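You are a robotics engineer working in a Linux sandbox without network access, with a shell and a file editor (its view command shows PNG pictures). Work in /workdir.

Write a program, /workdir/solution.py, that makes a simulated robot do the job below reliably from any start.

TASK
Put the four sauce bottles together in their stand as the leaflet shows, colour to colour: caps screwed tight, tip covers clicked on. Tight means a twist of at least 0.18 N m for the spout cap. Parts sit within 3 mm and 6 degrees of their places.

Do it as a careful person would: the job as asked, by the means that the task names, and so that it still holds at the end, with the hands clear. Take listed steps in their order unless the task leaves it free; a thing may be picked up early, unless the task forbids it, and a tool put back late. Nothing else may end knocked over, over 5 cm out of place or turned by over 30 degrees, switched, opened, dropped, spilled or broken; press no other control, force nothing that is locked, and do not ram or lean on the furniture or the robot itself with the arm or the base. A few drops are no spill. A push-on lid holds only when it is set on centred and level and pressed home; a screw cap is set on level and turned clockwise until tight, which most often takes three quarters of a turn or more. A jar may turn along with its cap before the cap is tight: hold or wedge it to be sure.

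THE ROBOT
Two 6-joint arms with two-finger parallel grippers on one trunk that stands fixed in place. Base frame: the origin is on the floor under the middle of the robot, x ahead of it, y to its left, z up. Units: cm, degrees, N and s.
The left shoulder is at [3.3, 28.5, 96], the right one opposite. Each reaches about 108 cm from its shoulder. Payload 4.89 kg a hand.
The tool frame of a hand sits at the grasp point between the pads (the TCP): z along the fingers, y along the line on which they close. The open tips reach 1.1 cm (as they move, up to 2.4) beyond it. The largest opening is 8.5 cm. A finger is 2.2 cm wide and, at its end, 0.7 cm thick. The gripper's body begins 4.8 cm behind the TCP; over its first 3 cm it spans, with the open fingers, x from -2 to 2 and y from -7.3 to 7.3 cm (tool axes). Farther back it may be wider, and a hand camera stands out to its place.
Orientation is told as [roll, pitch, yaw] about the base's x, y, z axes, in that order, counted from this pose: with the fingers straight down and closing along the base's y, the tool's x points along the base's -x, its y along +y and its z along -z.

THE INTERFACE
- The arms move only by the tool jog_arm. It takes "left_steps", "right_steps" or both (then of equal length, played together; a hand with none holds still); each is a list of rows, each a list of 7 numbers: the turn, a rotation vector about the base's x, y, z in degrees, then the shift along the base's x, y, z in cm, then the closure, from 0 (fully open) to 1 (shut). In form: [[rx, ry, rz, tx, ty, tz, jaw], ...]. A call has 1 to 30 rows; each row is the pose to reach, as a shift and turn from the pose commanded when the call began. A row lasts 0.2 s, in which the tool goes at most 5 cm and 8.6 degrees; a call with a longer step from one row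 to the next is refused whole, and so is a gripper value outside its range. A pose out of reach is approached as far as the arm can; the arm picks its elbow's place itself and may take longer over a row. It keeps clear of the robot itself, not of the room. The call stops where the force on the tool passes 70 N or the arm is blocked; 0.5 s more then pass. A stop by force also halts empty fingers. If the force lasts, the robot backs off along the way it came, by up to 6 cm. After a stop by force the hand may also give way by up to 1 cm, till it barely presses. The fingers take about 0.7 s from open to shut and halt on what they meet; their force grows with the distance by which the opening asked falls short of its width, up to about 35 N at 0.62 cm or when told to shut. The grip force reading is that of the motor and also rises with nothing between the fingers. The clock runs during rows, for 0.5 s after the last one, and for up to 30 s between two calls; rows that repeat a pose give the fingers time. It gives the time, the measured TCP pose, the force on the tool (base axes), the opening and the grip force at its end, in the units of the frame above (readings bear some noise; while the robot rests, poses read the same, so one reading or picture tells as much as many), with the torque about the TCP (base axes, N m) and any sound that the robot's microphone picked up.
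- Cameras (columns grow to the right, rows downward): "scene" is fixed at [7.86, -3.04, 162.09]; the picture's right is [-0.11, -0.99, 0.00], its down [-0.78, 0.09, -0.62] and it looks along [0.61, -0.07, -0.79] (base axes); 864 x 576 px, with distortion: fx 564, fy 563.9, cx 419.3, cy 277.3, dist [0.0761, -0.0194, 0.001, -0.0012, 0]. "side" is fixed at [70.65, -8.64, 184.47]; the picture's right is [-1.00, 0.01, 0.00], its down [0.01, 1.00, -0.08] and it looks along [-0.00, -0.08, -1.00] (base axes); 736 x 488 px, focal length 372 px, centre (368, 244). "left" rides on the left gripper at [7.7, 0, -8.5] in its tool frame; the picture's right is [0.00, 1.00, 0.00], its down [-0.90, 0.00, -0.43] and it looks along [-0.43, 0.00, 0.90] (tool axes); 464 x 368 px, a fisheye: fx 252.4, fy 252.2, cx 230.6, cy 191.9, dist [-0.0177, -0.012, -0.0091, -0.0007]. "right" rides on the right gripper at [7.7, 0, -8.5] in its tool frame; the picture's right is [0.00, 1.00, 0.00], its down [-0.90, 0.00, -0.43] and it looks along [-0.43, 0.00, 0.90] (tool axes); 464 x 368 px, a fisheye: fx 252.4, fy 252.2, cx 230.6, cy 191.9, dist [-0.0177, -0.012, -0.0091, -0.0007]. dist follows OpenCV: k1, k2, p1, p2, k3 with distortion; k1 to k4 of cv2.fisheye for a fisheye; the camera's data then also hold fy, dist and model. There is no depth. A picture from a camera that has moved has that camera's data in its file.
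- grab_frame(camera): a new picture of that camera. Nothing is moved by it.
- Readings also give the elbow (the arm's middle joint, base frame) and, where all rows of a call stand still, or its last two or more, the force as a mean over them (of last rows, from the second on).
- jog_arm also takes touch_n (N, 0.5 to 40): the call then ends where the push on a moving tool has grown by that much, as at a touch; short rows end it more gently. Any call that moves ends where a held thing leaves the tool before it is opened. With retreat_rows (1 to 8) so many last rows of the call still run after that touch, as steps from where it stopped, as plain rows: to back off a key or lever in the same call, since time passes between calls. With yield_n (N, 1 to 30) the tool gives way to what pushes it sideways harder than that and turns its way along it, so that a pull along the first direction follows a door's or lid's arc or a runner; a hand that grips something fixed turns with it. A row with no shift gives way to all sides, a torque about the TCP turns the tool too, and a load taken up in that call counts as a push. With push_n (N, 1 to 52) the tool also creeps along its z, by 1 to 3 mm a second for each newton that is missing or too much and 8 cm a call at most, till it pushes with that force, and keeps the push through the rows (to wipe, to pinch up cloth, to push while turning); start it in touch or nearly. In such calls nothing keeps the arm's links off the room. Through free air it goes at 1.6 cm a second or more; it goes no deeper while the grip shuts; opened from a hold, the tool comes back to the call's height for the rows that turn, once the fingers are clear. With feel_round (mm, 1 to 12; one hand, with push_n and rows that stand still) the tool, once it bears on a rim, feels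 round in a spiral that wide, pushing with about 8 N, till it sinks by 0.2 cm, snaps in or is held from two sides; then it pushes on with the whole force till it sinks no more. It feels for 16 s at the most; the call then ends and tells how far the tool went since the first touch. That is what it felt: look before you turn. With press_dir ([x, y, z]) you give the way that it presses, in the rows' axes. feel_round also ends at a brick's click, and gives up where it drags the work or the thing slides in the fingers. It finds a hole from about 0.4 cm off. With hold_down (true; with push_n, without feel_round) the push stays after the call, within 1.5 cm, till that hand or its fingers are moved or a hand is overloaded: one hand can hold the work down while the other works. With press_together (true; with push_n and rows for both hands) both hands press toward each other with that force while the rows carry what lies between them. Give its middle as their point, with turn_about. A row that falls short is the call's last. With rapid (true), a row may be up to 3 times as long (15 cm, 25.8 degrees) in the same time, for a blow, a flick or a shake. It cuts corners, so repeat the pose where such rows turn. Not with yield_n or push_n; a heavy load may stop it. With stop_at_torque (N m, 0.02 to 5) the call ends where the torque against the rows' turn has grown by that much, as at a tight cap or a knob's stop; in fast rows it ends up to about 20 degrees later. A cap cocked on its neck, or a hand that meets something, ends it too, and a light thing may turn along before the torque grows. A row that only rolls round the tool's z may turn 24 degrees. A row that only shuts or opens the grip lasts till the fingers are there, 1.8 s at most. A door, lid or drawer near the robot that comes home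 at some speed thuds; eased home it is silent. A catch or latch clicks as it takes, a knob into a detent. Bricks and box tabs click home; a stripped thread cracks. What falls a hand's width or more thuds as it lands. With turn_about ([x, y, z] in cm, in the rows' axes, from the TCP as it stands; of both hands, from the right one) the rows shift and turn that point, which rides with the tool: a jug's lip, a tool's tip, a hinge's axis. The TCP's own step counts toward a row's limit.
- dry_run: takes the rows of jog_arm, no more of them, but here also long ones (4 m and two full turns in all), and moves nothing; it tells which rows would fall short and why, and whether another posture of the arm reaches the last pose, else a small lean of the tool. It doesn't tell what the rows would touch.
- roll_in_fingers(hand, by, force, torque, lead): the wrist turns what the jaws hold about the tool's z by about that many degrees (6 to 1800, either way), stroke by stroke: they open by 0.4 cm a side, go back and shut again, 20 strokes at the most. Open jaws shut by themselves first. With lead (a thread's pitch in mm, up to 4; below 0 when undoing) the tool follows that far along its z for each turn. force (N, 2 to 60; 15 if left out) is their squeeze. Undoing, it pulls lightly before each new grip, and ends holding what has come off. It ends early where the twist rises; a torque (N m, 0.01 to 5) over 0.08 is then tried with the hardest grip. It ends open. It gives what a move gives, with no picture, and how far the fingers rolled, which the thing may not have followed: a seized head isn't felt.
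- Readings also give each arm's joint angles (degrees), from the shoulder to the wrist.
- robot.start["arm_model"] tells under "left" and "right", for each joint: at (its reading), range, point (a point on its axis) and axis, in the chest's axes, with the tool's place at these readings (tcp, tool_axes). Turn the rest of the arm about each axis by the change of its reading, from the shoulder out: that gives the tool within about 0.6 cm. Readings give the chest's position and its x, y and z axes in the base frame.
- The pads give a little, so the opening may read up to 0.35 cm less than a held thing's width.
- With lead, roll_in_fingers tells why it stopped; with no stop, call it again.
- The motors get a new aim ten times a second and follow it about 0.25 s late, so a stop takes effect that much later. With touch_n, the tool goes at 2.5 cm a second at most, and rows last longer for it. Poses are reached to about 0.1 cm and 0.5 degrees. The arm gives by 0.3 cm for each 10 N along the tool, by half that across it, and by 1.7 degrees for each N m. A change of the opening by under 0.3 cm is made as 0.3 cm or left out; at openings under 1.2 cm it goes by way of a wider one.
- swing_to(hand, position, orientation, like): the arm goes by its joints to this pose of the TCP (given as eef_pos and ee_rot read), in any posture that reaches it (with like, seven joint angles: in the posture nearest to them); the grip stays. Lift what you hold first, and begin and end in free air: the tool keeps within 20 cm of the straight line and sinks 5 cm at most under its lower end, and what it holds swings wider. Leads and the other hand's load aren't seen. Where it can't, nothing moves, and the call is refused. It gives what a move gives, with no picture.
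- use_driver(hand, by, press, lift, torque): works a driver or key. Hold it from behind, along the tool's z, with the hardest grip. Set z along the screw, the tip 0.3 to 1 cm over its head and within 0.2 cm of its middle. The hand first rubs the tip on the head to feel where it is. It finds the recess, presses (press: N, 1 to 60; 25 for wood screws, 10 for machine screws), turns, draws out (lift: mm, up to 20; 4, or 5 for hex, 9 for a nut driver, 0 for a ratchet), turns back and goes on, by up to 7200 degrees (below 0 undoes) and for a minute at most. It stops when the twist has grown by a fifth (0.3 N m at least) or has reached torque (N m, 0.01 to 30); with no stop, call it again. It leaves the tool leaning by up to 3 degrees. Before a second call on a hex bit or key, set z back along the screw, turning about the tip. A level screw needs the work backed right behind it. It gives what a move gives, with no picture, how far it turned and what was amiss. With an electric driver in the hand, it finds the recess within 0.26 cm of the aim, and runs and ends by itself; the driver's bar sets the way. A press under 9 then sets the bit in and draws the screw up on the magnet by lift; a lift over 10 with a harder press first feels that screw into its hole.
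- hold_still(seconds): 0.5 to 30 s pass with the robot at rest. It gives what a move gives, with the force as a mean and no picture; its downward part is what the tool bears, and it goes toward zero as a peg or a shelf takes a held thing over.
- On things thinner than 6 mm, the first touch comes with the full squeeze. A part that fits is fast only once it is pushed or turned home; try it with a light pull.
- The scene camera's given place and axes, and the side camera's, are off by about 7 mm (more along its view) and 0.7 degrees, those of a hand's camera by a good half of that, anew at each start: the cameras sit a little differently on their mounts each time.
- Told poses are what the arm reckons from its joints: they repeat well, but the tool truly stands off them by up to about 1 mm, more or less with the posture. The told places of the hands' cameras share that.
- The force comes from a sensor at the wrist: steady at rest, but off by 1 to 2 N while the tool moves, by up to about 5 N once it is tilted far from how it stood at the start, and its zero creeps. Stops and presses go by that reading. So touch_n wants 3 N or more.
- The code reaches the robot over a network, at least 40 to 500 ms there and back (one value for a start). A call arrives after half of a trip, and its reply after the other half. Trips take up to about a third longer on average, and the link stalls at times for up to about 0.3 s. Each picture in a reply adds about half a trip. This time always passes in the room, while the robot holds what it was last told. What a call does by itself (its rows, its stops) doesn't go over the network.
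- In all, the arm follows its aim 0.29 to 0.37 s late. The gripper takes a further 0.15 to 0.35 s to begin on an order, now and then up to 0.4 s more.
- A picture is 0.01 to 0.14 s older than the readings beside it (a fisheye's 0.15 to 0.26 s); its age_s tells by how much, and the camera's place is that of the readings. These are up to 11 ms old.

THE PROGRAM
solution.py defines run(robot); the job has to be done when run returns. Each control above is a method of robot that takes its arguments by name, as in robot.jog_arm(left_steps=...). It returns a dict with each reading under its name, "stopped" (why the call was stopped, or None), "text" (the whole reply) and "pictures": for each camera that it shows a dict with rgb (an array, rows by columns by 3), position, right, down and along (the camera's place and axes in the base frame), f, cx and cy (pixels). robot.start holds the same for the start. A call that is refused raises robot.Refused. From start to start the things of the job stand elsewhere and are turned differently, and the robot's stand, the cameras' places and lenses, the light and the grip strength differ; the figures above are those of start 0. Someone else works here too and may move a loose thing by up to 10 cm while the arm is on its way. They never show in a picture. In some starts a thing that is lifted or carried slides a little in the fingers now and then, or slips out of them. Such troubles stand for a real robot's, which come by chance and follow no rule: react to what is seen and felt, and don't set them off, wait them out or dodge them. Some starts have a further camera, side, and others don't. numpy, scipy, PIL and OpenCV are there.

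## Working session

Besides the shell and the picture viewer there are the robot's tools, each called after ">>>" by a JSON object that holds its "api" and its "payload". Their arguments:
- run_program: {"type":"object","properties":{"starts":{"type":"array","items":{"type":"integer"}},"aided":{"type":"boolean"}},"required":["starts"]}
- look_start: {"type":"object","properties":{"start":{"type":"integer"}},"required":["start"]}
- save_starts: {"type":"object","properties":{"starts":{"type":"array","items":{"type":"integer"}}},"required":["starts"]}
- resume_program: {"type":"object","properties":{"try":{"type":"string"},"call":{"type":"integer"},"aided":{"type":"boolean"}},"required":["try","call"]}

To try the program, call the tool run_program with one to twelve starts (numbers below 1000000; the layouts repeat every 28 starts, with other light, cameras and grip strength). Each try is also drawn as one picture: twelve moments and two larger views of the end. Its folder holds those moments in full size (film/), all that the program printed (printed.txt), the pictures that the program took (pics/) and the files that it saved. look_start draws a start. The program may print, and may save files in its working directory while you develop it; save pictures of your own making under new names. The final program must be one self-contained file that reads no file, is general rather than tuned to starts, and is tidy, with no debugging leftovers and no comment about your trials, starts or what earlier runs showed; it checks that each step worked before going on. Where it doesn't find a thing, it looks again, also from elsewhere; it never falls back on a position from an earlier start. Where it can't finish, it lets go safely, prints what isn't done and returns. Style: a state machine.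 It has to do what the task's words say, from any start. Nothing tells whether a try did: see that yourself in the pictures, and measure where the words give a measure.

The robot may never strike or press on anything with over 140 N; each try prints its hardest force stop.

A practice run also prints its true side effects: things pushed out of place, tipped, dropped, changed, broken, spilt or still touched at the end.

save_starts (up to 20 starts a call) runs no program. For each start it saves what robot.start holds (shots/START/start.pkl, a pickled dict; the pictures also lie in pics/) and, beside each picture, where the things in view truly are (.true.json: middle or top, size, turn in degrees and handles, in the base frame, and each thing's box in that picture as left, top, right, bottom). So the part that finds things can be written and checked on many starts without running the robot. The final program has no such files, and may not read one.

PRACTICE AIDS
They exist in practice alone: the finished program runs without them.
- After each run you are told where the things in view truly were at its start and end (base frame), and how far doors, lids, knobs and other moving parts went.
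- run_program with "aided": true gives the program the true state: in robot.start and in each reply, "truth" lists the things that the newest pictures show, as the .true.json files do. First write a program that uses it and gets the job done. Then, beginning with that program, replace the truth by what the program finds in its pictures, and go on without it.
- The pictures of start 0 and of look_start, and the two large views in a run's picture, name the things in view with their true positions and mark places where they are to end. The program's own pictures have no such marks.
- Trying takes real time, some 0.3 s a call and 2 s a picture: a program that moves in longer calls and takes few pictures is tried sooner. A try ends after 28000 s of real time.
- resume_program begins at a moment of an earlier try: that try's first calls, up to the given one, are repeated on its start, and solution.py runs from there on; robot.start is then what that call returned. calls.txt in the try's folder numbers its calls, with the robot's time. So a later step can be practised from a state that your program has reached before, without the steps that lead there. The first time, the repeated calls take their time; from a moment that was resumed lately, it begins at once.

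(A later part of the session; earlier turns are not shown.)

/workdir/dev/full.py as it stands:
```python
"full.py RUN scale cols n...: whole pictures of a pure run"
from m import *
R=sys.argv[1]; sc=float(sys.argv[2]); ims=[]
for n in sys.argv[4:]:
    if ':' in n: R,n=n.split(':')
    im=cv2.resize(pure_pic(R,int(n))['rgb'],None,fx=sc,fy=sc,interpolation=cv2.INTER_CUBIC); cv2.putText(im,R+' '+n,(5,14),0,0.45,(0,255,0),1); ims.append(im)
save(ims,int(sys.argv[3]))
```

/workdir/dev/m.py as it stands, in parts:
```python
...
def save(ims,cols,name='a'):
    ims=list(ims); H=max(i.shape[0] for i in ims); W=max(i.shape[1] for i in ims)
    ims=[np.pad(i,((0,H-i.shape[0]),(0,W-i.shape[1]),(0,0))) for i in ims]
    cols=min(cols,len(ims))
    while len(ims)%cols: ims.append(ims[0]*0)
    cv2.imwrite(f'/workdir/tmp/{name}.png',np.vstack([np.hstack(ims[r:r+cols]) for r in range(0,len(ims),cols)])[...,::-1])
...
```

View /workdir/tmp/a.png

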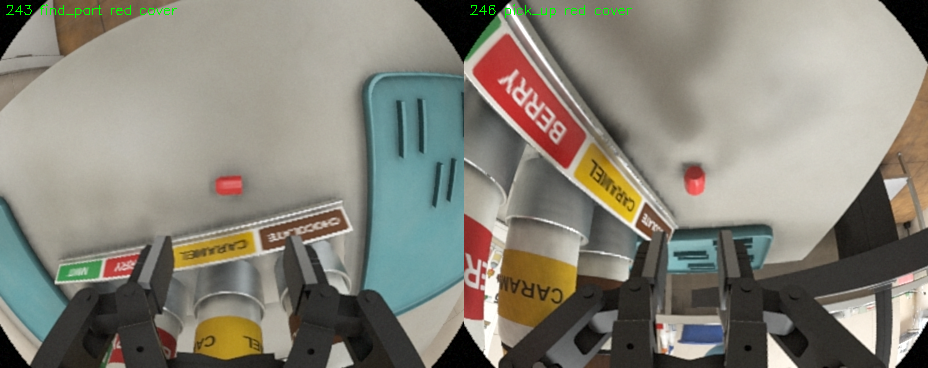

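```bash
cd /workdir; sed -n '15,26p' runs/065_start101/trace.txt | cut -c1-220; cmp dev/sol.py solution.py
```

```text
15 set_on r 2 [0.  0.  0.  0.  0.  0.5 1. ] {} -> [68.77, -7.53, 89.79] [0.3, 1.1, 45.4] F [-0.2, -0.9, -0.4] T [0.12, -0.03, 0.0] w 4.49   t 1069.0
16 set_on r 2 [-0.    0.   -0.   -0.3  -0.14 -0.31  1.  ] {} -> [68.49, -7.69, 89.48] [0.3, 1.1, 45.4] F [0.6, -0.5, 0.8] T [0.09, 0.1, 0.02] w 4.49   t 1070.2
17 set_on r 20 [ 0.    0.    0.   -0.   -0.   -2.25  1.  ] {'touch_n': 4} -> [68.43, -7.73, 88.74] [0.3, 1.1, 45.3] F [0.7, -0.5, 0.4] T [0.07, 0.06, 0.01] w 4.49 stopped in row 10 (right hand): the force on the tool cha
18 run_down r 13 [  -0.   -0. -190.    0.    0.    0.    1.] {'turn_about': array([-0.04, -0.04, -0.  ]), 'push_n': 12} -> [68.41, -7.73, 88.56] [0.2, 1.5, -144.5] F [-0.2, -0.1, 12.2] T [0.03, 0.06, 0.03] w 4.49   t 107
19 run_down r 3 [0.   0.   0.   0.   0.   0.   0.37] {} -> [68.4, -7.73, 88.58] [0.2, 1.4, -144.4] F [-0.1, -0.7, 0.3] T [0.12, -0.01, 0.02] w 5.39   t 1078.9
20 run_down r 2 [0.   0.   0.   0.   0.   0.7  0.37] {} -> [68.34, -7.79, 88.65] [0.2, 1.4, -144.4] F [0.1, -0.3, -0.1] T [0.05, 0.02, 0.0] w 5.39   t 1080.1
21 run_down r 20 [  0.     0.   310.     0.     0.     0.     0.37] {'turn_about': array([ 0.05,  0.02, -0.  ])} -> [68.37, -7.74, 88.63] [0.3, 1.1, 165.4] F [0.4, -0.3, -0.3] T [0.05, 0.07, 0.02] w 5.39   t 1084.9
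22 run_down r 2 [ 0.57  0.99  0.    0.02 -0.03 -0.84  0.37] {} -> [68.39, -7.73, 87.84] [-0.2, 0.2, 165.4] F [0.0, -0.2, -0.2] T [0.03, 0.0, 0.01] w 5.39   t 1086.1
23 run_down r 3 [0. 0. 0. 0. 0. 0. 1.] {} -> [68.4, -7.73, 87.85] [-0.2, 0.2, 165.4] F [0.3, -0.2, -0.1] T [0.05, 0.04, 0.01] w 4.49   t 1087.8
24 run_down r 20 [  -0.   -0. -310.    0.    0.    0.    1.] {'turn_about': array([-0.01, -0.04, -0.  ]), 'push_n': 12} -> [68.46, -7.75, 87.56] [0.0, 0.2, -144.4] F [0.4, -1.9, 11.9] T [0.0, -0.04, 0.03] w 4.49   t 1092
25 run_down r 3 [0.   0.   0.   0.   0.   0.   0.37] {} -> [68.46, -7.75, 87.58] [0.0, 0.2, -144.5] F [0.2, -0.7, -0.5] T [0.11, 0.05, 0.02] w 5.37   t 1094.8
26 run_down r 2 [0.   0.   0.   0.   0.   0.7  0.37] {} -> [68.31, -7.76, 87.57] [0.0, 0.2, -144.5] F [1.3, -0.5, -0.1] T [0.08, 0.19, 0.01] w 5.37   t 1096.0
```

>>> {"api": "run_program", "payload": {"starts": [105,106,108,109,111,112]}}

```text
start 105: the program ran to its end; ended at 3605 s after 1546 calls; force stops 0; side effects: sauce seal1 on the floor; sauce caramel tip on the floor; sauce berry on the floor; picture: runs/066_start105/film.png
truly, at the start (base frame, cm): bottle stand middle [73.0, 0.1, 74.4], turned -45.0 degrees; chocolate bottle middle [54.0, 24.8, 79.1], turned -45.0 degrees; neck seal middle [45.1, 23.0, 73.6], turned -45.0 degrees; drip valve middle [76.2, 13.7, 73.0], turned -91.0 degrees; caramel bottle middle [56.0, 33.4, 79.1], turned -45.0 degrees; neck seal middle [51.5, 16.7, 73.6], turned -45.0 degrees; drip valve middle [93.0, -20.7, 73.6], turned -45.0 degrees; berry bottle middle [53.6, -1.2, 78.5], turned 59.0 degrees; neck seal middle [43.7, 15.3, 73.6], turned -45.0 degrees; drip valve middle [89.9, 5.7, 73.0], turned 7.0 degrees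; mint bottle middle [65.7, 40.8, 78.5], turned 31.0 degrees; neck seal middle [50.8, 8.9, 73.6], turned -45.0 degrees; drip valve middle [93.3, -27.4, 73.6], turned -45.0 degrees; spout cap middle [94.6, -39.4, 73.7], turned 138.0 degrees; tip cover middle [83.8, 4.1, 72.7], turned -134.0 degrees; spout cap middle [108.4, -31.7, 74.2], turned 106.0 degrees
truly, at the end (base frame, cm): bottle stand middle [73.1, 0.1, 74.4], turned -45.0 degrees; chocolate bottle middle [66.2, 8.1, 79.5], turned -137.0 degrees; neck seal middle [66.2, 8.1, 84.4], turned 127.0 degrees; drip valve middle [77.3, -1.9, 74.1], turned -114.0 degrees; caramel bottle middle [71.2, 3.2, 79.5], turned -106.0 degrees; neck seal middle [58.1, -60.5, 2.4], turned 1.0 degrees; drip valve middle [71.2, 3.2, 86.3], turned -106.0 degrees; berry bottle middle [57.2, -55.5, 2.5], turned 10.0 degrees; neck seal middle [71.2, 3.2, 84.4], turned 120.0 degrees; drip valve middle [75.0, -1.5, 74.7], turned 32.0 degrees; mint bottle middle [81.2, -7.0, 79.5], turned 152.0 degrees; neck seal middle [79.3, -5.2, 79.0], turned 47.0 degrees; drip valve middle [66.2, 8.1, 86.3], turned -100.0 degrees; spout cap middle [66.2, 8.1, 87.4], turned 173.0 degrees; tip cover middle [66.2, 8.1, 90.2], turned -168.0 degrees; spout cap middle [71.2, 3.2, 87.4], turned 153.0 degrees
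Setback in bring: the yellow bottle has slipped.
Setback in check_fit: the black seal is not seen in its place.
Setback in set_aside: the black seal has slipped.
Setback in search: the black seal is nowhere to be seen.
Setback in search: the black seal is nowhere to be seen.
Setback in search: the black seal is nowhere to be seen.
Setback in search: the black seal is nowhere to be seen.
Setback in search: the black seal is nowhere to be seen.
Setback in bring: the blue valve and its seat do not keep their places.
Setback in bring: the blue valve and its seat do not keep their places.
Setback in bring: the blue valve and its seat do not keep their places.
Setback in bring: the blue valve and its seat do not keep their places.
Setback in bring: the blue valve and its seat do not keep their places.
Setback in check_fit: the blue valve is not seen in its place.
Setback in search: the blue valve is nowhere to be seen.
Setback in check_fit: the blue valve is not seen in its place.
Setback in search: the blue valve is nowhere to be seen.
Setback in search: the blue valve is nowhere to be seen.
Setback in search: the blue valve is nowhere to be seen.
The brown cap is tight at 0.34 N m.
The yellow cap is tight at 0.39 N m.
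Setback in search: the yellow cover is nowhere to be seen.
Setback in search: the yellow cover is nowhere to be seen.
Setback in search: the yellow cover is nowhere to be seen.
Setback in search: the yellow cover is nowhere to be seen.
Setback in search: the yellow cover is nowhere to be seen.
Setback in search: the yellow cover is nowhere to be seen.
Not done: seal (green), valve (red), valve (green), cap (red), cap (green), tightening of the cap (red), tightening of the cap (green), cover (yellow), cover (red), cover (green).

start 106: the program ran to its end; ended at 1717 s after 715 calls; force stops 0; side effects: none; picture: runs/066_start106/film.png
truly, at the start (base frame, cm): bottle stand middle [65.7, -5.7, 74.4], turned -43.0 degrees; chocolate bottle middle [46.9, 17.7, 79.1], turned -45.0 degrees; neck seal middle [38.0, 16.0, 73.6], turned -45.0 degrees; drip valve middle [62.7, -18.0, 73.0], turned 155.0 degrees; caramel bottle middle [66.1, 9.6, 78.5], turned -87.0 degrees; neck seal middle [44.4, 9.6, 73.6], turned -45.0 degrees; drip valve middle [86.4, -25.2, 73.6], turned -42.0 degrees; berry bottle middle [45.8, -7.8, 78.5], turned 132.0 degrees; neck seal middle [36.6, 8.2, 73.6], turned -45.0 degrees; drip valve middle [63.9, -32.1, 73.0], turned 78.0 degrees; mint bottle middle [59.2, 36.2, 78.5], turned 140.0 degrees; neck seal middle [43.7, 1.8, 73.6], turned -45.0 degrees; drip valve middle [104.3, -35.6, 73.0], turned -109.0 degrees; spout cap middle [81.2, -1.4, 73.7], turned 138.0 degrees; tip cover middle [71.1, -36.6, 72.7], turned 104.0 degrees; spout cap middle [95.9, -23.6, 75.3], turned -42.0 degrees
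truly, at the end (base frame, cm): bottle stand middle [65.7, -5.6, 74.4], turned -43.0 degrees; chocolate bottle middle [58.5, 2.2, 79.5], turned -136.0 degrees; neck seal middle [63.7, -2.6, 84.4], turned 114.0 degrees; caramel bottle middle [63.8, -2.6, 79.5], turned 178.0 degrees; neck seal middle [74.1, -12.4, 84.4], turned 101.0 degrees; drip valve middle [58.5, 2.2, 86.3], turned -97.0 degrees; berry bottle middle [68.8, -7.4, 79.5], turned 28.0 degrees; neck seal middle [68.9, -7.4, 84.4], turned 104.0 degrees; mint bottle middle [74.0, -12.4, 79.5], turned 60.0 degrees; neck seal middle [58.6, 2.1, 84.4], turned -64.0 degrees; drip valve middle [74.1, -12.4, 86.3], turned 176.0 degrees; spout cap middle [58.5, 2.2, 87.4], turned 149.0 degrees; tip cover middle [58.5, 2.2, 90.2], turned -168.0 degrees; spout cap middle [63.8, -2.6, 87.4], turned -72.0 degrees; tip cover middle [63.8, -2.6, 90.2], turned -167.0 degrees; spout cap middle [68.8, -7.4, 87.4], turned -49.0 degrees
The brown cap is tight at 0.37 N m.
The yellow cap is tight at 0.38 N m.
The red cap is tight at 0.34 N m.
The green cap is tight at 0.33 N m.
All four bottles are put together.

start 108: the program ran to its end; ended at 1643 s after 718 calls; force stops 0; side effects: none; picture: runs/066_start108/film.png
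truly, at the start (base frame, cm): bottle stand middle [72.6, 7.0, 74.4], turned -44.0 degrees; chocolate bottle middle [54.0, 31.9, 79.1], turned -45.0 degrees; neck seal middle [45.1, 30.1, 73.6], turned -45.0 degrees; drip valve middle [67.0, -5.5, 73.0], turned 35.0 degrees; caramel bottle middle [77.9, 18.5, 78.5], turned 65.0 degrees; neck seal middle [51.5, 23.7, 73.6], turned -45.0 degrees; drip valve middle [93.5, -13.4, 73.6], turned -45.0 degrees; berry bottle middle [53.9, 4.2, 78.5], turned 168.0 degrees; neck seal middle [43.7, 22.3, 73.6], turned -45.0 degrees; drip valve middle [85.0, 12.5, 73.0], turned 126.0 degrees; mint bottle middle [59.4, 36.9, 79.1], turned 126.0 degrees; neck seal middle [50.8, 16.0, 73.6], turned -45.0 degrees; drip valve middle [73.3, -11.4, 73.0], turned -114.0 degrees; spout cap middle [75.3, -17.5, 73.7], turned -97.0 degrees; tip cover middle [102.5, -32.9, 72.7], turned -107.0 degrees; spout cap middle [103.1, -12.3, 75.3], turned -45.0 degrees
truly, at the end (base frame, cm): bottle stand middle [72.6, 7.0, 74.4], turned -44.0 degrees; chocolate bottle middle [65.5, 15.0, 79.5], turned -153.0 degrees; neck seal middle [70.7, 10.1, 84.4], turned 107.0 degrees; drip valve middle [65.5, 15.0, 86.3], turned -57.0 degrees; caramel bottle middle [70.7, 10.1, 79.5], turned -9.0 degrees; neck seal middle [80.7, 0.1, 84.4], turned 128.0 degrees; drip valve middle [80.8, 0.1, 86.3], turned -74.0 degrees; berry bottle middle [75.6, 5.0, 79.5], turned 74.0 degrees; neck seal middle [75.6, 5.0, 84.4], turned 119.0 degrees; drip valve middle [75.6, 5.1, 86.3], turned 64.0 degrees; mint bottle middle [80.7, 0.1, 79.5], turned 79.0 degrees; neck seal middle [65.5, 15.0, 84.4], turned -65.0 degrees; drip valve middle [70.7, 10.1, 86.3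], turned -141.0 degrees; spout cap middle [65.5, 15.0, 87.4], turned 110.0 degrees; tip cover middle [65.5, 15.0, 90.2], turned -154.0 degrees; spout cap middle [70.7, 10.1, 87.4], turned 171.0 degrees
The brown cap is tight at 0.33 N m.
The yellow cap is tight at 0.38 N m.
The red cap is tight at 0.35 N m.
The green cap is tight at 0.39 N m.
All four bottles are put together.

start 109: the program ran to its end; ended at 2052 s after 922 calls; force stops 0; side effects: sauce chocolate cap on the floor; picture: runs/066_start109/film.png
truly, at the start (base frame, cm): bottle stand middle [73.0, -7.0, 74.4], turned -45.0 degrees; chocolate bottle middle [54.0, 17.7, 79.1], turned -45.0 degrees; neck seal middle [45.1, 16.0, 73.6], turned -45.0 degrees; drip valve middle [74.0, -33.4, 73.0], turned -96.0 degrees; caramel bottle middle [71.4, 12.3, 78.5], turned 46.0 degrees; neck seal middle [51.5, 9.6, 73.6], turned -45.0 degrees; drip valve middle [93.6, -27.5, 73.6], turned -45.0 degrees; berry bottle middle [62.4, -16.1, 78.5], turned -119.0 degrees; neck seal middle [43.7, 8.2, 73.6], turned -45.0 degrees; drip valve middle [107.7, -38.8, 73.0], turned -144.0 degrees; mint bottle middle [70.6, 33.5, 78.5], turned -133.0 degrees; neck seal middle [50.8, 1.8, 73.6], turned -45.0 degrees; drip valve middle [93.9, -34.2, 73.6], turned -45.0 degrees; spout cap middle [88.1, -49.6, 73.7], turned -91.0 degrees; tip cover middle [71.6, -19.6, 72.7], turned -166.0 degrees; spout cap middle [101.7, -45.9, 74.2], turned 12.0 degrees
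truly, at the end (base frame, cm): bottle stand middle [73.0, -7.0, 74.4], turned -45.0 degrees; chocolate bottle middle [66.1, 1.1, 79.5], turned -29.0 degrees; neck seal middle [66.2, 1.1, 84.5], turned -136.0 degrees; drip valve middle [71.2, -3.8, 86.3], turned -175.0 degrees; caramel bottle middle [71.2, -3.8, 79.5], turned -61.0 degrees; neck seal middle [76.3, -8.9, 84.4], turned -76.0 degrees; drip valve middle [76.3, -8.9, 86.3], turned -119.0 degrees; berry bottle middle [76.2, -8.9, 79.5], turned 149.0 degrees; neck seal middle [71.1, -3.9, 84.4], turned -77.0 degrees; drip valve middle [81.2, -13.9, 86.3], turned -71.0 degrees; mint bottle middle [81.2, -13.9, 79.5], turned 118.0 degrees; neck seal middle [81.2, -14.0, 84.4], turned -76.0 degrees; drip valve middle [66.1, 1.1, 86.3], turned 0.0 degrees; spout cap middle [72.3, -73.2, 1.7], turned 44.0 degrees; tip cover middle [71.6, -19.6, 72.7], turned -166.0 degrees; spout cap middle [71.2, -3.8, 87.4], turned 54.0 degrees
Setback in pick_up: the fingers have closed to 0.0 cm on the blue valve.
Setback in search: the brown cap is nowhere to be seen.
Setback in search: the brown cap is nowhere to be seen.
Setback in search: the brown cap is nowhere to be seen.
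Setback in search: the brown cap is nowhere to be seen.
Setback in search: the brown cap is nowhere to be seen.
Setback in search: the brown cap is nowhere to be seen.
The yellow cap is tight at 0.36 N m.
The red cap is tight at 0.33 N m.
The green cap is tight at 0.45 N m.
Not done: cap (brown), tightening of the cap (brown), cover (brown).

start 111: the program ran to its end; ended at 1907 s after 827 calls; force stops 0; side effects: none; picture: runs/066_start111/film.png
truly, at the start (base frame, cm): bottle stand middle [73.0, -14.1, 74.4], turned -45.0 degrees; chocolate bottle middle [54.0, 10.7, 79.1], turned -45.0 degrees; neck seal middle [45.1, 8.9, 73.6], turned -45.0 degrees; drip valve middle [66.3, -21.7, 73.0], turned 162.0 degrees; caramel bottle middle [46.4, -11.8, 78.5], turned -12.0 degrees; neck seal middle [51.5, 2.5, 73.6], turned -45.0 degrees; drip valve middle [93.0, -34.9, 73.6], turned -46.0 degrees; berry bottle middle [58.1, -15.3, 78.5], turned -91.0 degrees; neck seal middle [43.7, 1.1, 73.6], turned -45.0 degrees; drip valve middle [83.2, -41.9, 73.6], turned 135.0 degrees; mint bottle middle [76.2, 4.5, 78.5], turned 133.0 degrees; neck seal middle [50.8, -5.2, 73.6], turned -45.0 degrees; drip valve middle [61.0, -25.3, 73.0], turned -40.0 degrees; spout cap middle [102.0, -26.2, 75.3], turned -46.0 degrees; tip cover middle [97.6, -58.1, 72.7], turned 13.0 degrees; spout cap middle [103.7, -48.9, 74.2], turned -131.0 degrees
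truly, at the end (base frame, cm): bottle stand middle [73.1, -14.1, 74.4], turned -45.0 degrees; chocolate bottle middle [66.0, -6.0, 79.5], turned -134.0 degrees; neck seal middle [66.1, -6.0, 84.4], turned -76.0 degrees; drip valve middle [81.2, -21.1, 86.3], turned -100.0 degrees; caramel bottle middle [71.2, -11.0, 79.5], turned -108.0 degrees; neck seal middle [76.3, -16.0, 84.4], turned 110.0 degrees; drip valve middle [76.2, -16.0, 86.3], turned 124.0 degrees; berry bottle middle [76.2, -16.0, 79.5], turned 169.0 degrees; neck seal middle [71.2, -11.0, 84.4], turned 116.0 degrees; drip valve middle [66.0, -6.0, 86.3], turned 91.0 degrees; mint bottle middle [81.2, -21.1, 79.5], turned -44.0 degrees; neck seal middle [81.2, -21.2, 84.4], turned 34.0 degrees; drip valve middle [71.2, -11.0, 86.3], turned -14.0 degrees; spout cap middle [66.0, -6.0, 87.4], turned -179.0 degrees; tip cover middle [66.0, -6.0, 90.2], turned -168.0 degrees; spout cap middle [71.2, -11.0, 87.4], turned 92.0 degrees
Setback in check_fit: the black seal is not seen in its place.
Setback in check_fit: the black seal is not seen in its place.
Setback in bring: the blue valve has slipped.
Setback in bring: the brown cap has slipped.
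The brown cap is tight at 0.37 N m.
The yellow cap is tight at 0.40 N m.
The red cap is tight at 0.44 N m.
The green cap is tight at 0.39 N m.
All four bottles are put together.

start 112: the program ran to its end; ended at 1879 s after 819 calls; force stops 0; side effects: none; picture: runs/066_start112/film.png
truly, at the start (base frame, cm): bottle stand middle [66.0, -7.0, 74.4], turned -45.0 degrees; chocolate bottle middle [46.9, 17.7, 79.1], turned -45.0 degrees; neck seal middle [38.0, 16.0, 73.6], turned -45.0 degrees; drip valve middle [62.1, -25.7, 73.0], turned 165.0 degrees; caramel bottle middle [64.9, 8.7, 78.5], turned 49.0 degrees; neck seal middle [44.4, 9.6, 73.6], turned -45.0 degrees; drip valve middle [86.5, -27.5, 73.6], turned -45.0 degrees; berry bottle middle [53.5, -15.3, 78.5], turned 121.0 degrees; neck seal middle [36.6, 8.2, 73.6], turned -45.0 degrees; drip valve middle [76.3, -43.1, 73.0], turned -115.0 degrees; mint bottle middle [51.2, -5.9, 78.5], turned -128.0 degrees; neck seal middle [43.7, 1.8, 73.6], turned -45.0 degrees; drip valve middle [94.5, -45.9, 73.0], turned -3.0 degrees; spout cap middle [100.8, -42.4, 73.7], turned -49.0 degrees; tip cover middle [70.1, -36.3, 72.7], turned 132.0 degrees; spout cap middle [96.0, -26.5, 75.3], turned -45.0 degrees
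truly, at the end (base frame, cm): bottle stand middle [66.0, -7.0, 74.4], turned -45.0 degrees; chocolate bottle middle [59.1, 1.1, 79.5], turned -126.0 degrees; neck seal middle [59.1, 1.1, 84.4], turned 131.0 degrees; drip valve middle [64.0, -3.9, 86.3], turned -45.0 degrees; caramel bottle middle [64.1, -3.8, 79.5], turned -37.0 degrees; neck seal middle [69.1, -8.9, 84.4], turned 101.0 degrees; drip valve middle [59.1, 1.1, 86.3], turned -102.0 degrees; berry bottle middle [69.1, -8.8, 79.5], turned 27.0 degrees; neck seal middle [64.1, -3.9, 84.4], turned 123.0 degrees; drip valve middle [69.0, -8.9, 86.3], turned 47.0 degrees; mint bottle middle [74.1, -13.9, 79.5], turned 117.0 degrees; neck seal middle [74.2, -14.0, 84.4], turned 93.0 degrees; drip valve middle [74.1, -13.9, 86.3], turned 12.0 degrees; spout cap middle [59.1, 1.1, 87.4], turned 113.0 degrees; tip cover middle [59.1, 1.1, 90.2], turned -153.0 degrees; spout cap middle [64.1, -3.8, 87.4], turned -58.0 degrees
Setback in check_fit: the black seal is not seen in its place.
Setback in bring: the blue valve has slipped.
Setback in pick_up: the blue valve has moved.
The brown cap is tight at 0.38 N m.
The yellow cap is tight at 0.40 N m.
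The red cap is tight at 0.41 N m.
The green cap is tight at 0.33 N m.
All four bottles are put together.
```

View /workdir/runs/066_start105/film.png

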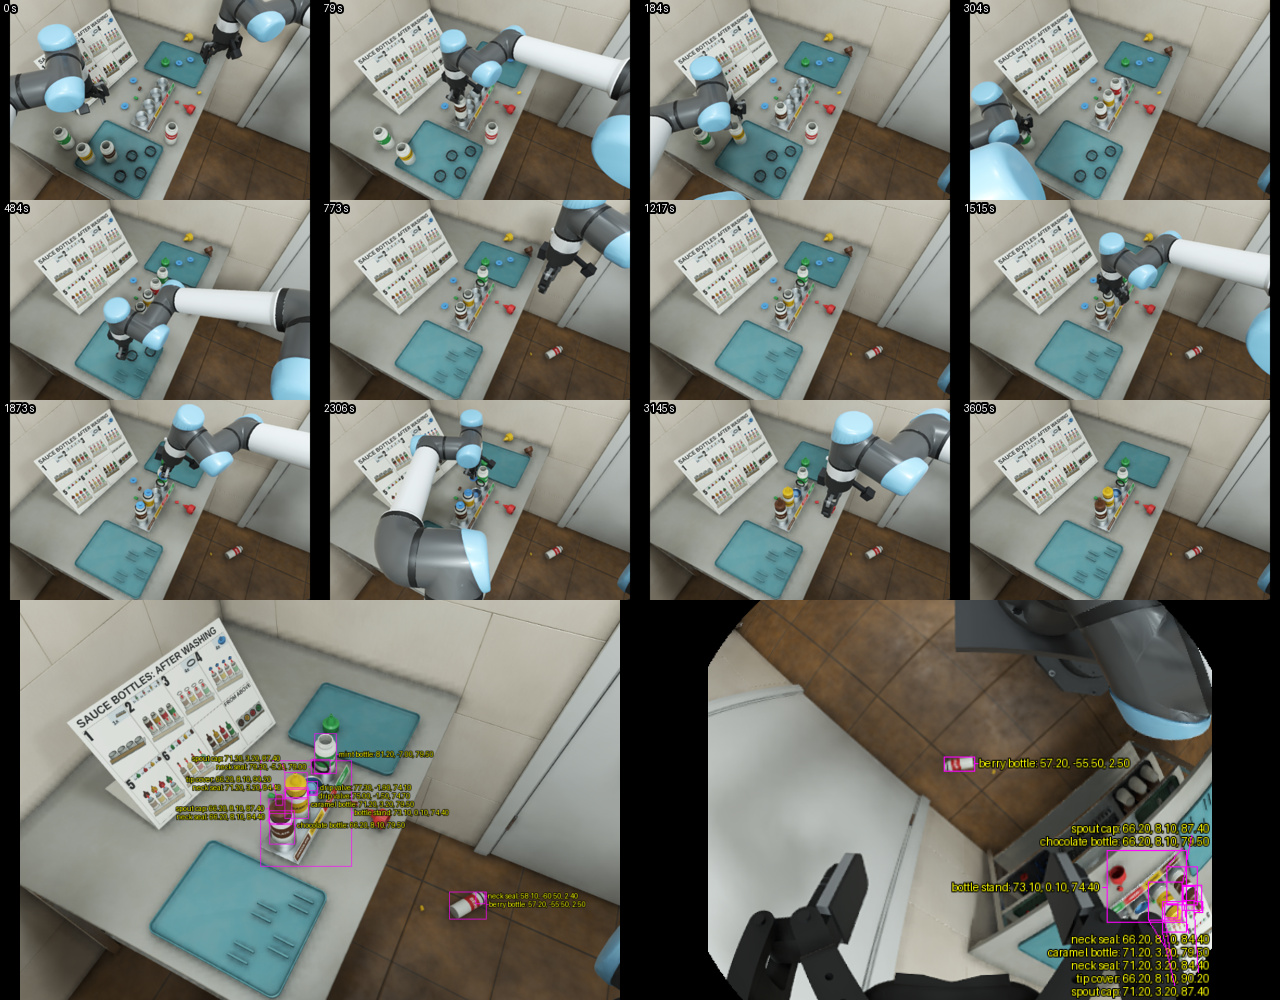

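View /workdir/runs/066_start109/film.png

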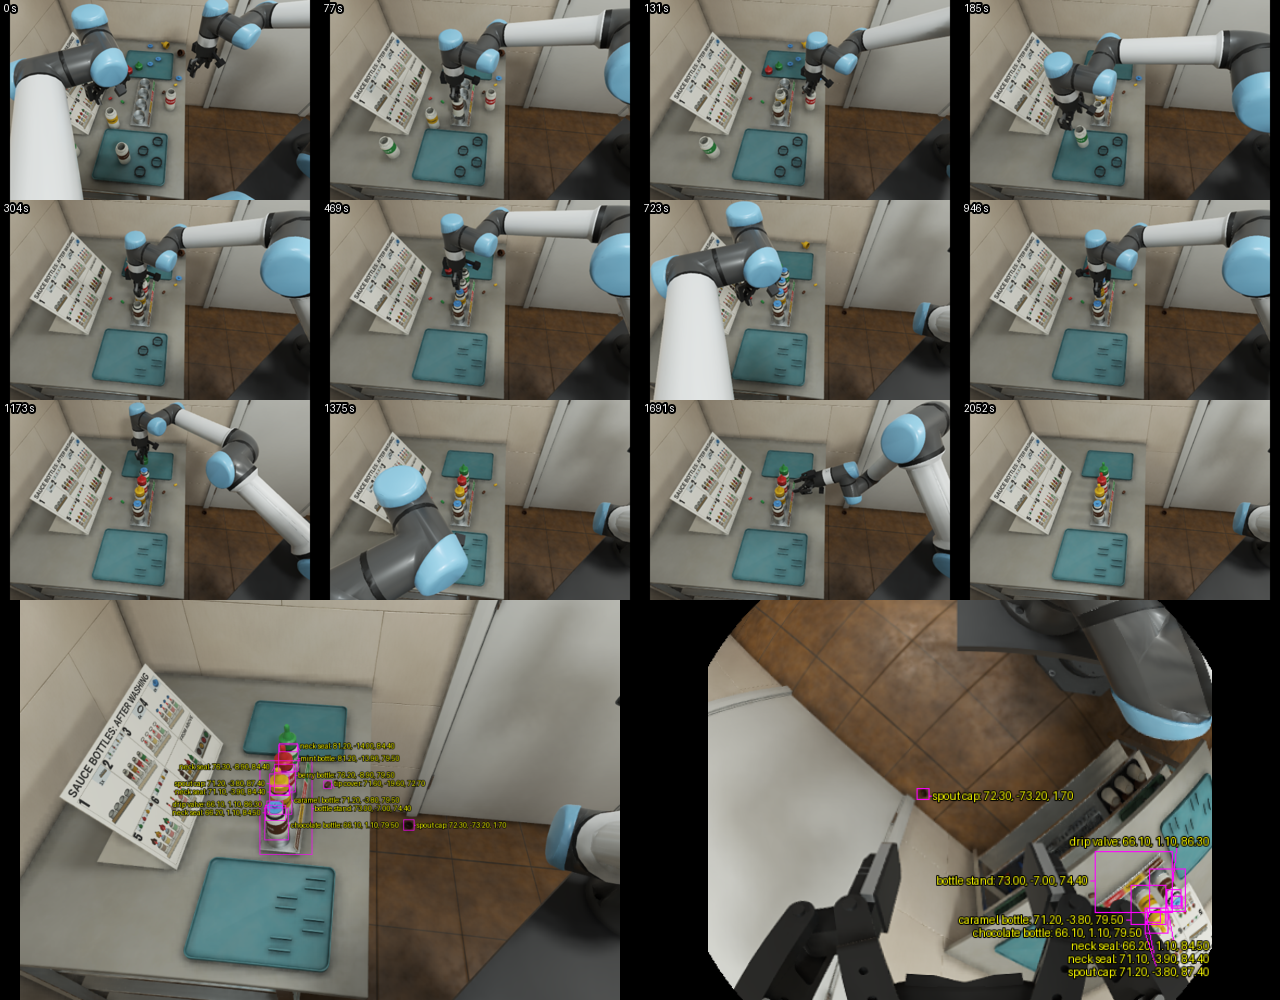

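```bash
cd /workdir/dev; L() { ls ../runs/$1/pics | grep png | grep -v ^000 | cut -d_ -f1 | sed 's/^0*//' | sort -n | awk -v a=$2 -v b=$3 '$1>=a&&$1<=b'; }; ./py full.py 066_start105 0.5 8 $(L 066_start105 1 300); cp ../tmp/a.png ../tmp/b1.png;  ./py full.py 066_start109 0.5 8 $(L 066_start109 18 26) $(L 066_start109 185 310); cp ../tmp/a.png ../tmp/b2.png
```

```text
(no output)
```

View /workdir/tmp/b1.png

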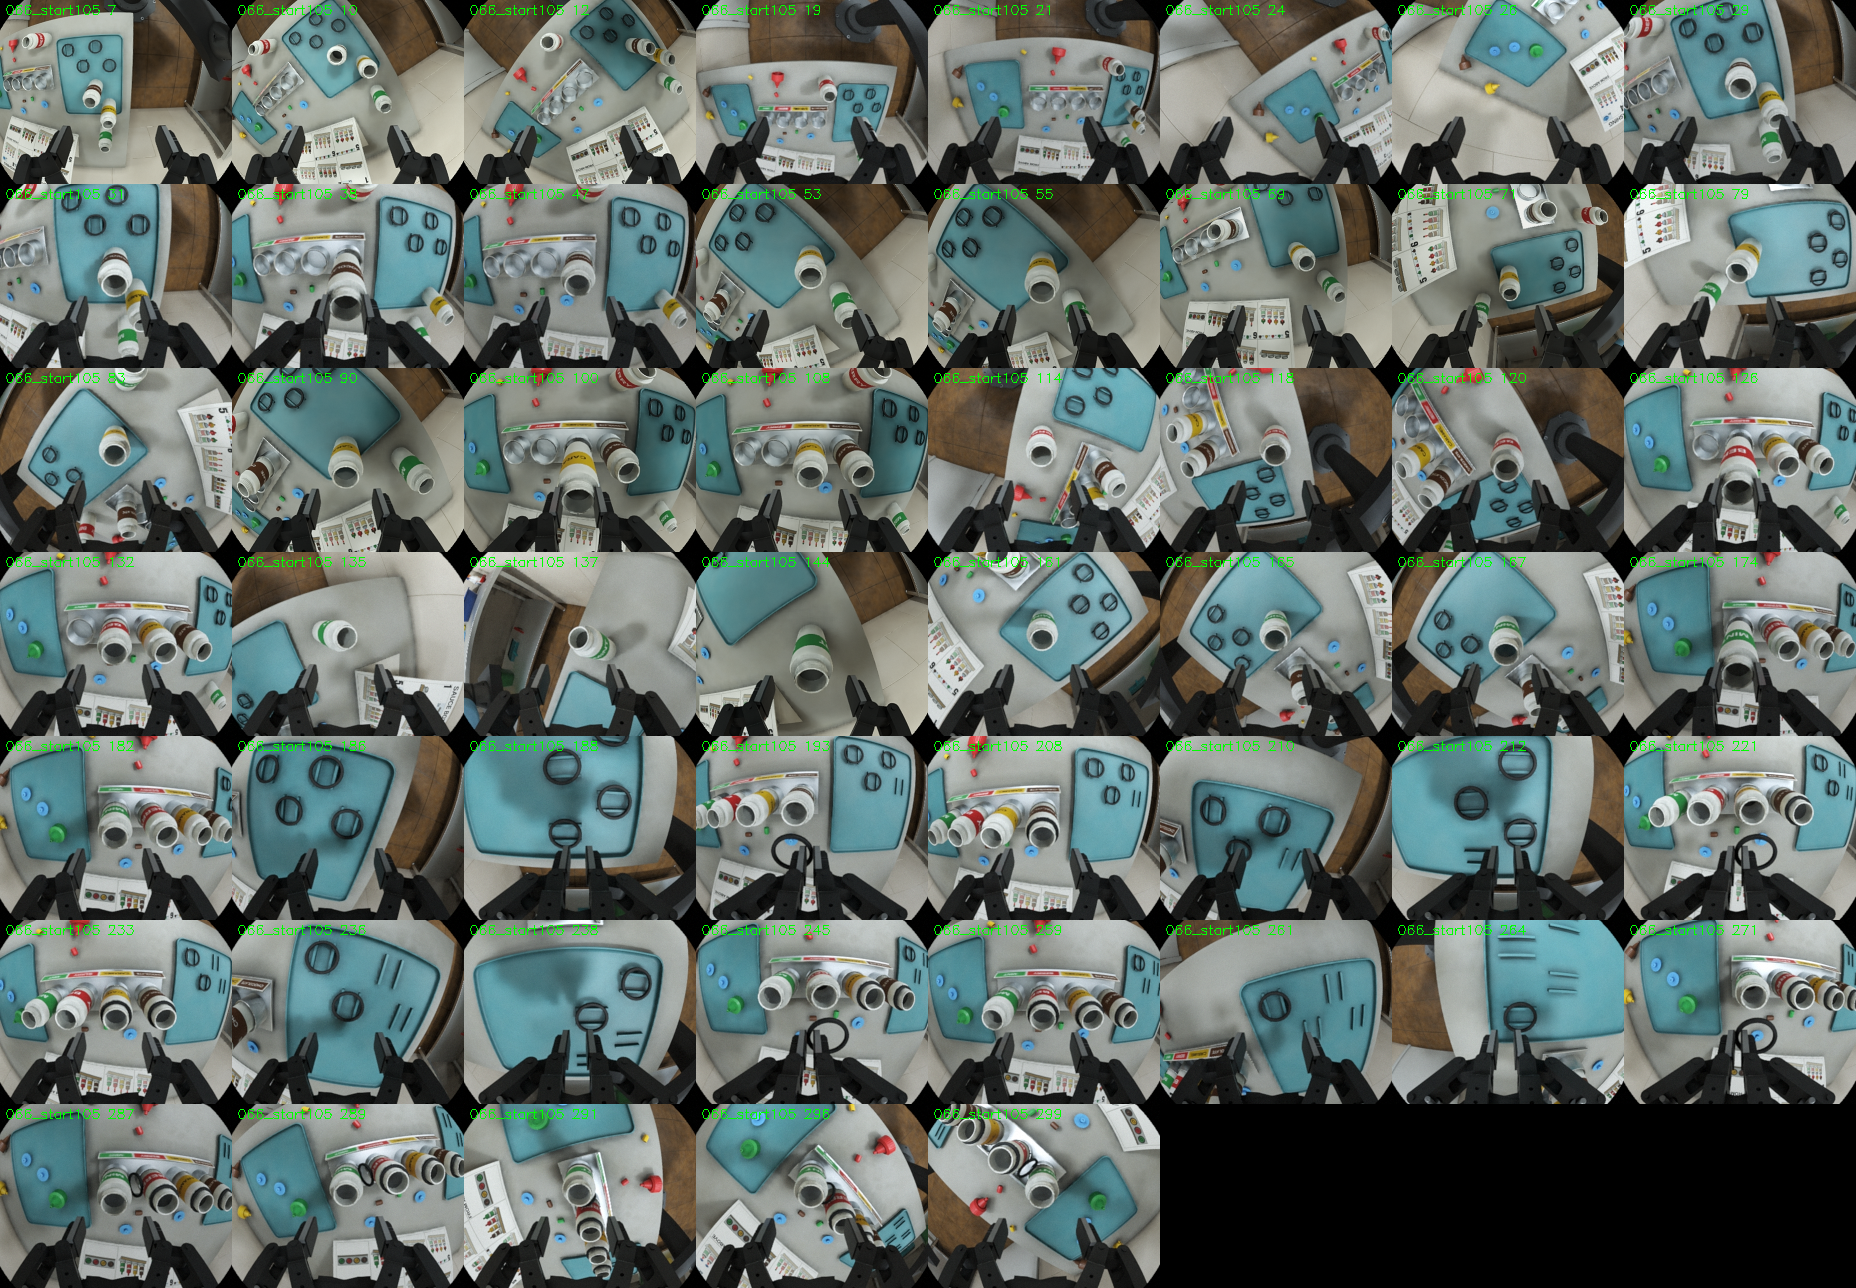

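View /workdir/tmp/b2.png

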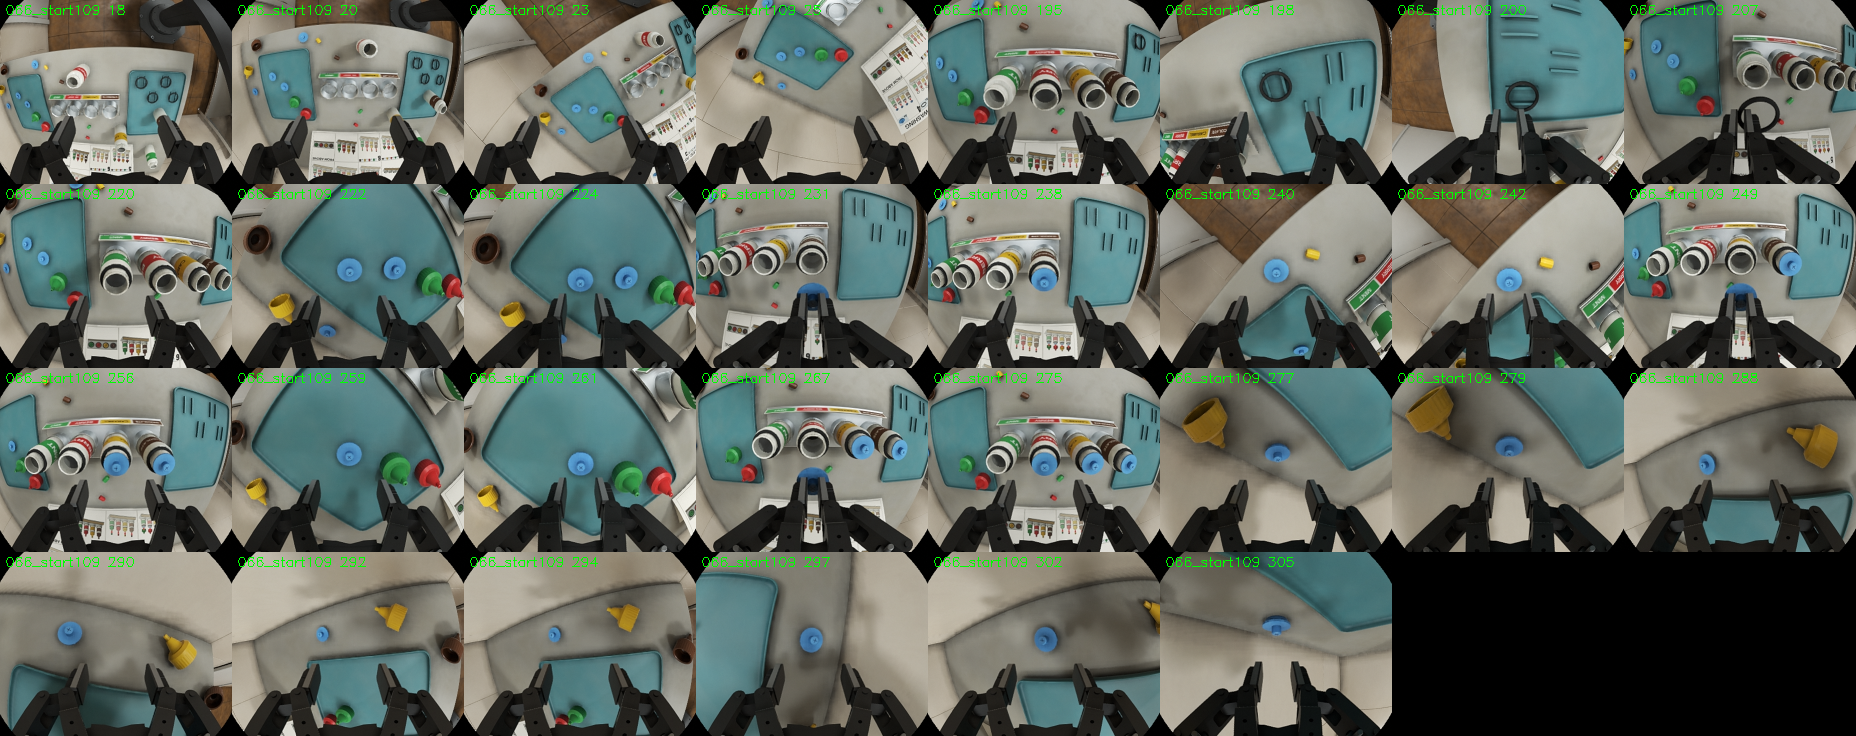

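```bash
cd /workdir/dev; L() { ls ../runs/$1/pics | grep png | grep -v ^000 | cut -d_ -f1 | sed 's/^0*//' | sort -n | awk -v a=$2 -v b=$3 '$1>=a&&$1<=b'; }; ./py full.py 066_start105 0.8 5 $(L 066_start105 271 345); cp ../tmp/a.png ../tmp/b1.png;  ./py full.py 066_start111 0.5 8 $(L 066_start111 95 290) $(L 066_start112 95 260 | sed 's/^/066_start112:/'); cp ../tmp/a.png ../tmp/b2.png; ls ../runs/066_start109/film; ls -d ../runs/*start{25,53,81}; cat > e5.py <<'F'
from m import *
ims=[]
for f in sorted(glob.glob('/workdir/runs/066_start109/film/*'))[:8]:
    im=cv2.imread(f)[...,::-1]; H,W=im.shape[:2]; ims.append(cv2.resize(im[int(H*.15):int(H*.4),int(W*.48):int(W*.68)],(360,300),interpolation=cv2.INTER_CUBIC))
save(ims,4,'b3')
F
./py e5.py; sed -n '/^def seal_score/,/^def refit_held_seal/p' src/5_fits* | head -5; grep -n "^def " src/5_fits*
```

```text
00_0s.png
01_77s.png
02_131s.png
03_185s.png
04_304s.png
05_469s.png
06_723s.png
07_946s.png
08_1173s.png
09_1375s.png
10_1691s.png
11_2052s.png
../runs/032_start53
../runs/033_start53
../runs/052_start81
21:def sightings(view, room, kind, colour):
34:def find_parts(views, room, kind, colour, count):
51:def outlines(part, spot, views):
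66:def adjust(part, sights, expectation, inner_weight=1.0):
89:def snap(part, views, expectation):
101:def match(part, sights, expectation):
108:def close_to(part, shift, tilt, axes=np.eye(3), cost=0.0):
114:def coverage(part, views):
120:def confirm(part, views, expectation):
126:def slit_depth(valve, view):
135:def shows_bore(view, end, axis):
142:def foot_edges(bottle, view):
149:def doubt(part, views):
167:def best_views(part, spot, views, room):
173:def fit_resting(part, spot, views, room):
210:def fit_expected(part, views, *expectations):
224:def fit_ring(views, centre, edges, reach, layer="light", limit=0.6):
233:def cord_contrast(views, middles, axes):
245:def fit_seal(views, families):
261:def poses_near(seal, view, changes):
268:def black_lines(view, room):
275:def find_stray_seal(views, room):
297:def refit_seal(seal, views, room):
315:def refit_held_seal(seal, view, tool_axes):
326:def find_mouth(views, expected):
332:def find_flange(views, valve):
338:def refit(part, views, room):
355:def refit_held(part, view, tool_axes):
374:def locate_fitted(part, view):
390:def detect(views, room, kind, colour, count):ls: cannot access '../runs/*start25': No such file or directory
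```

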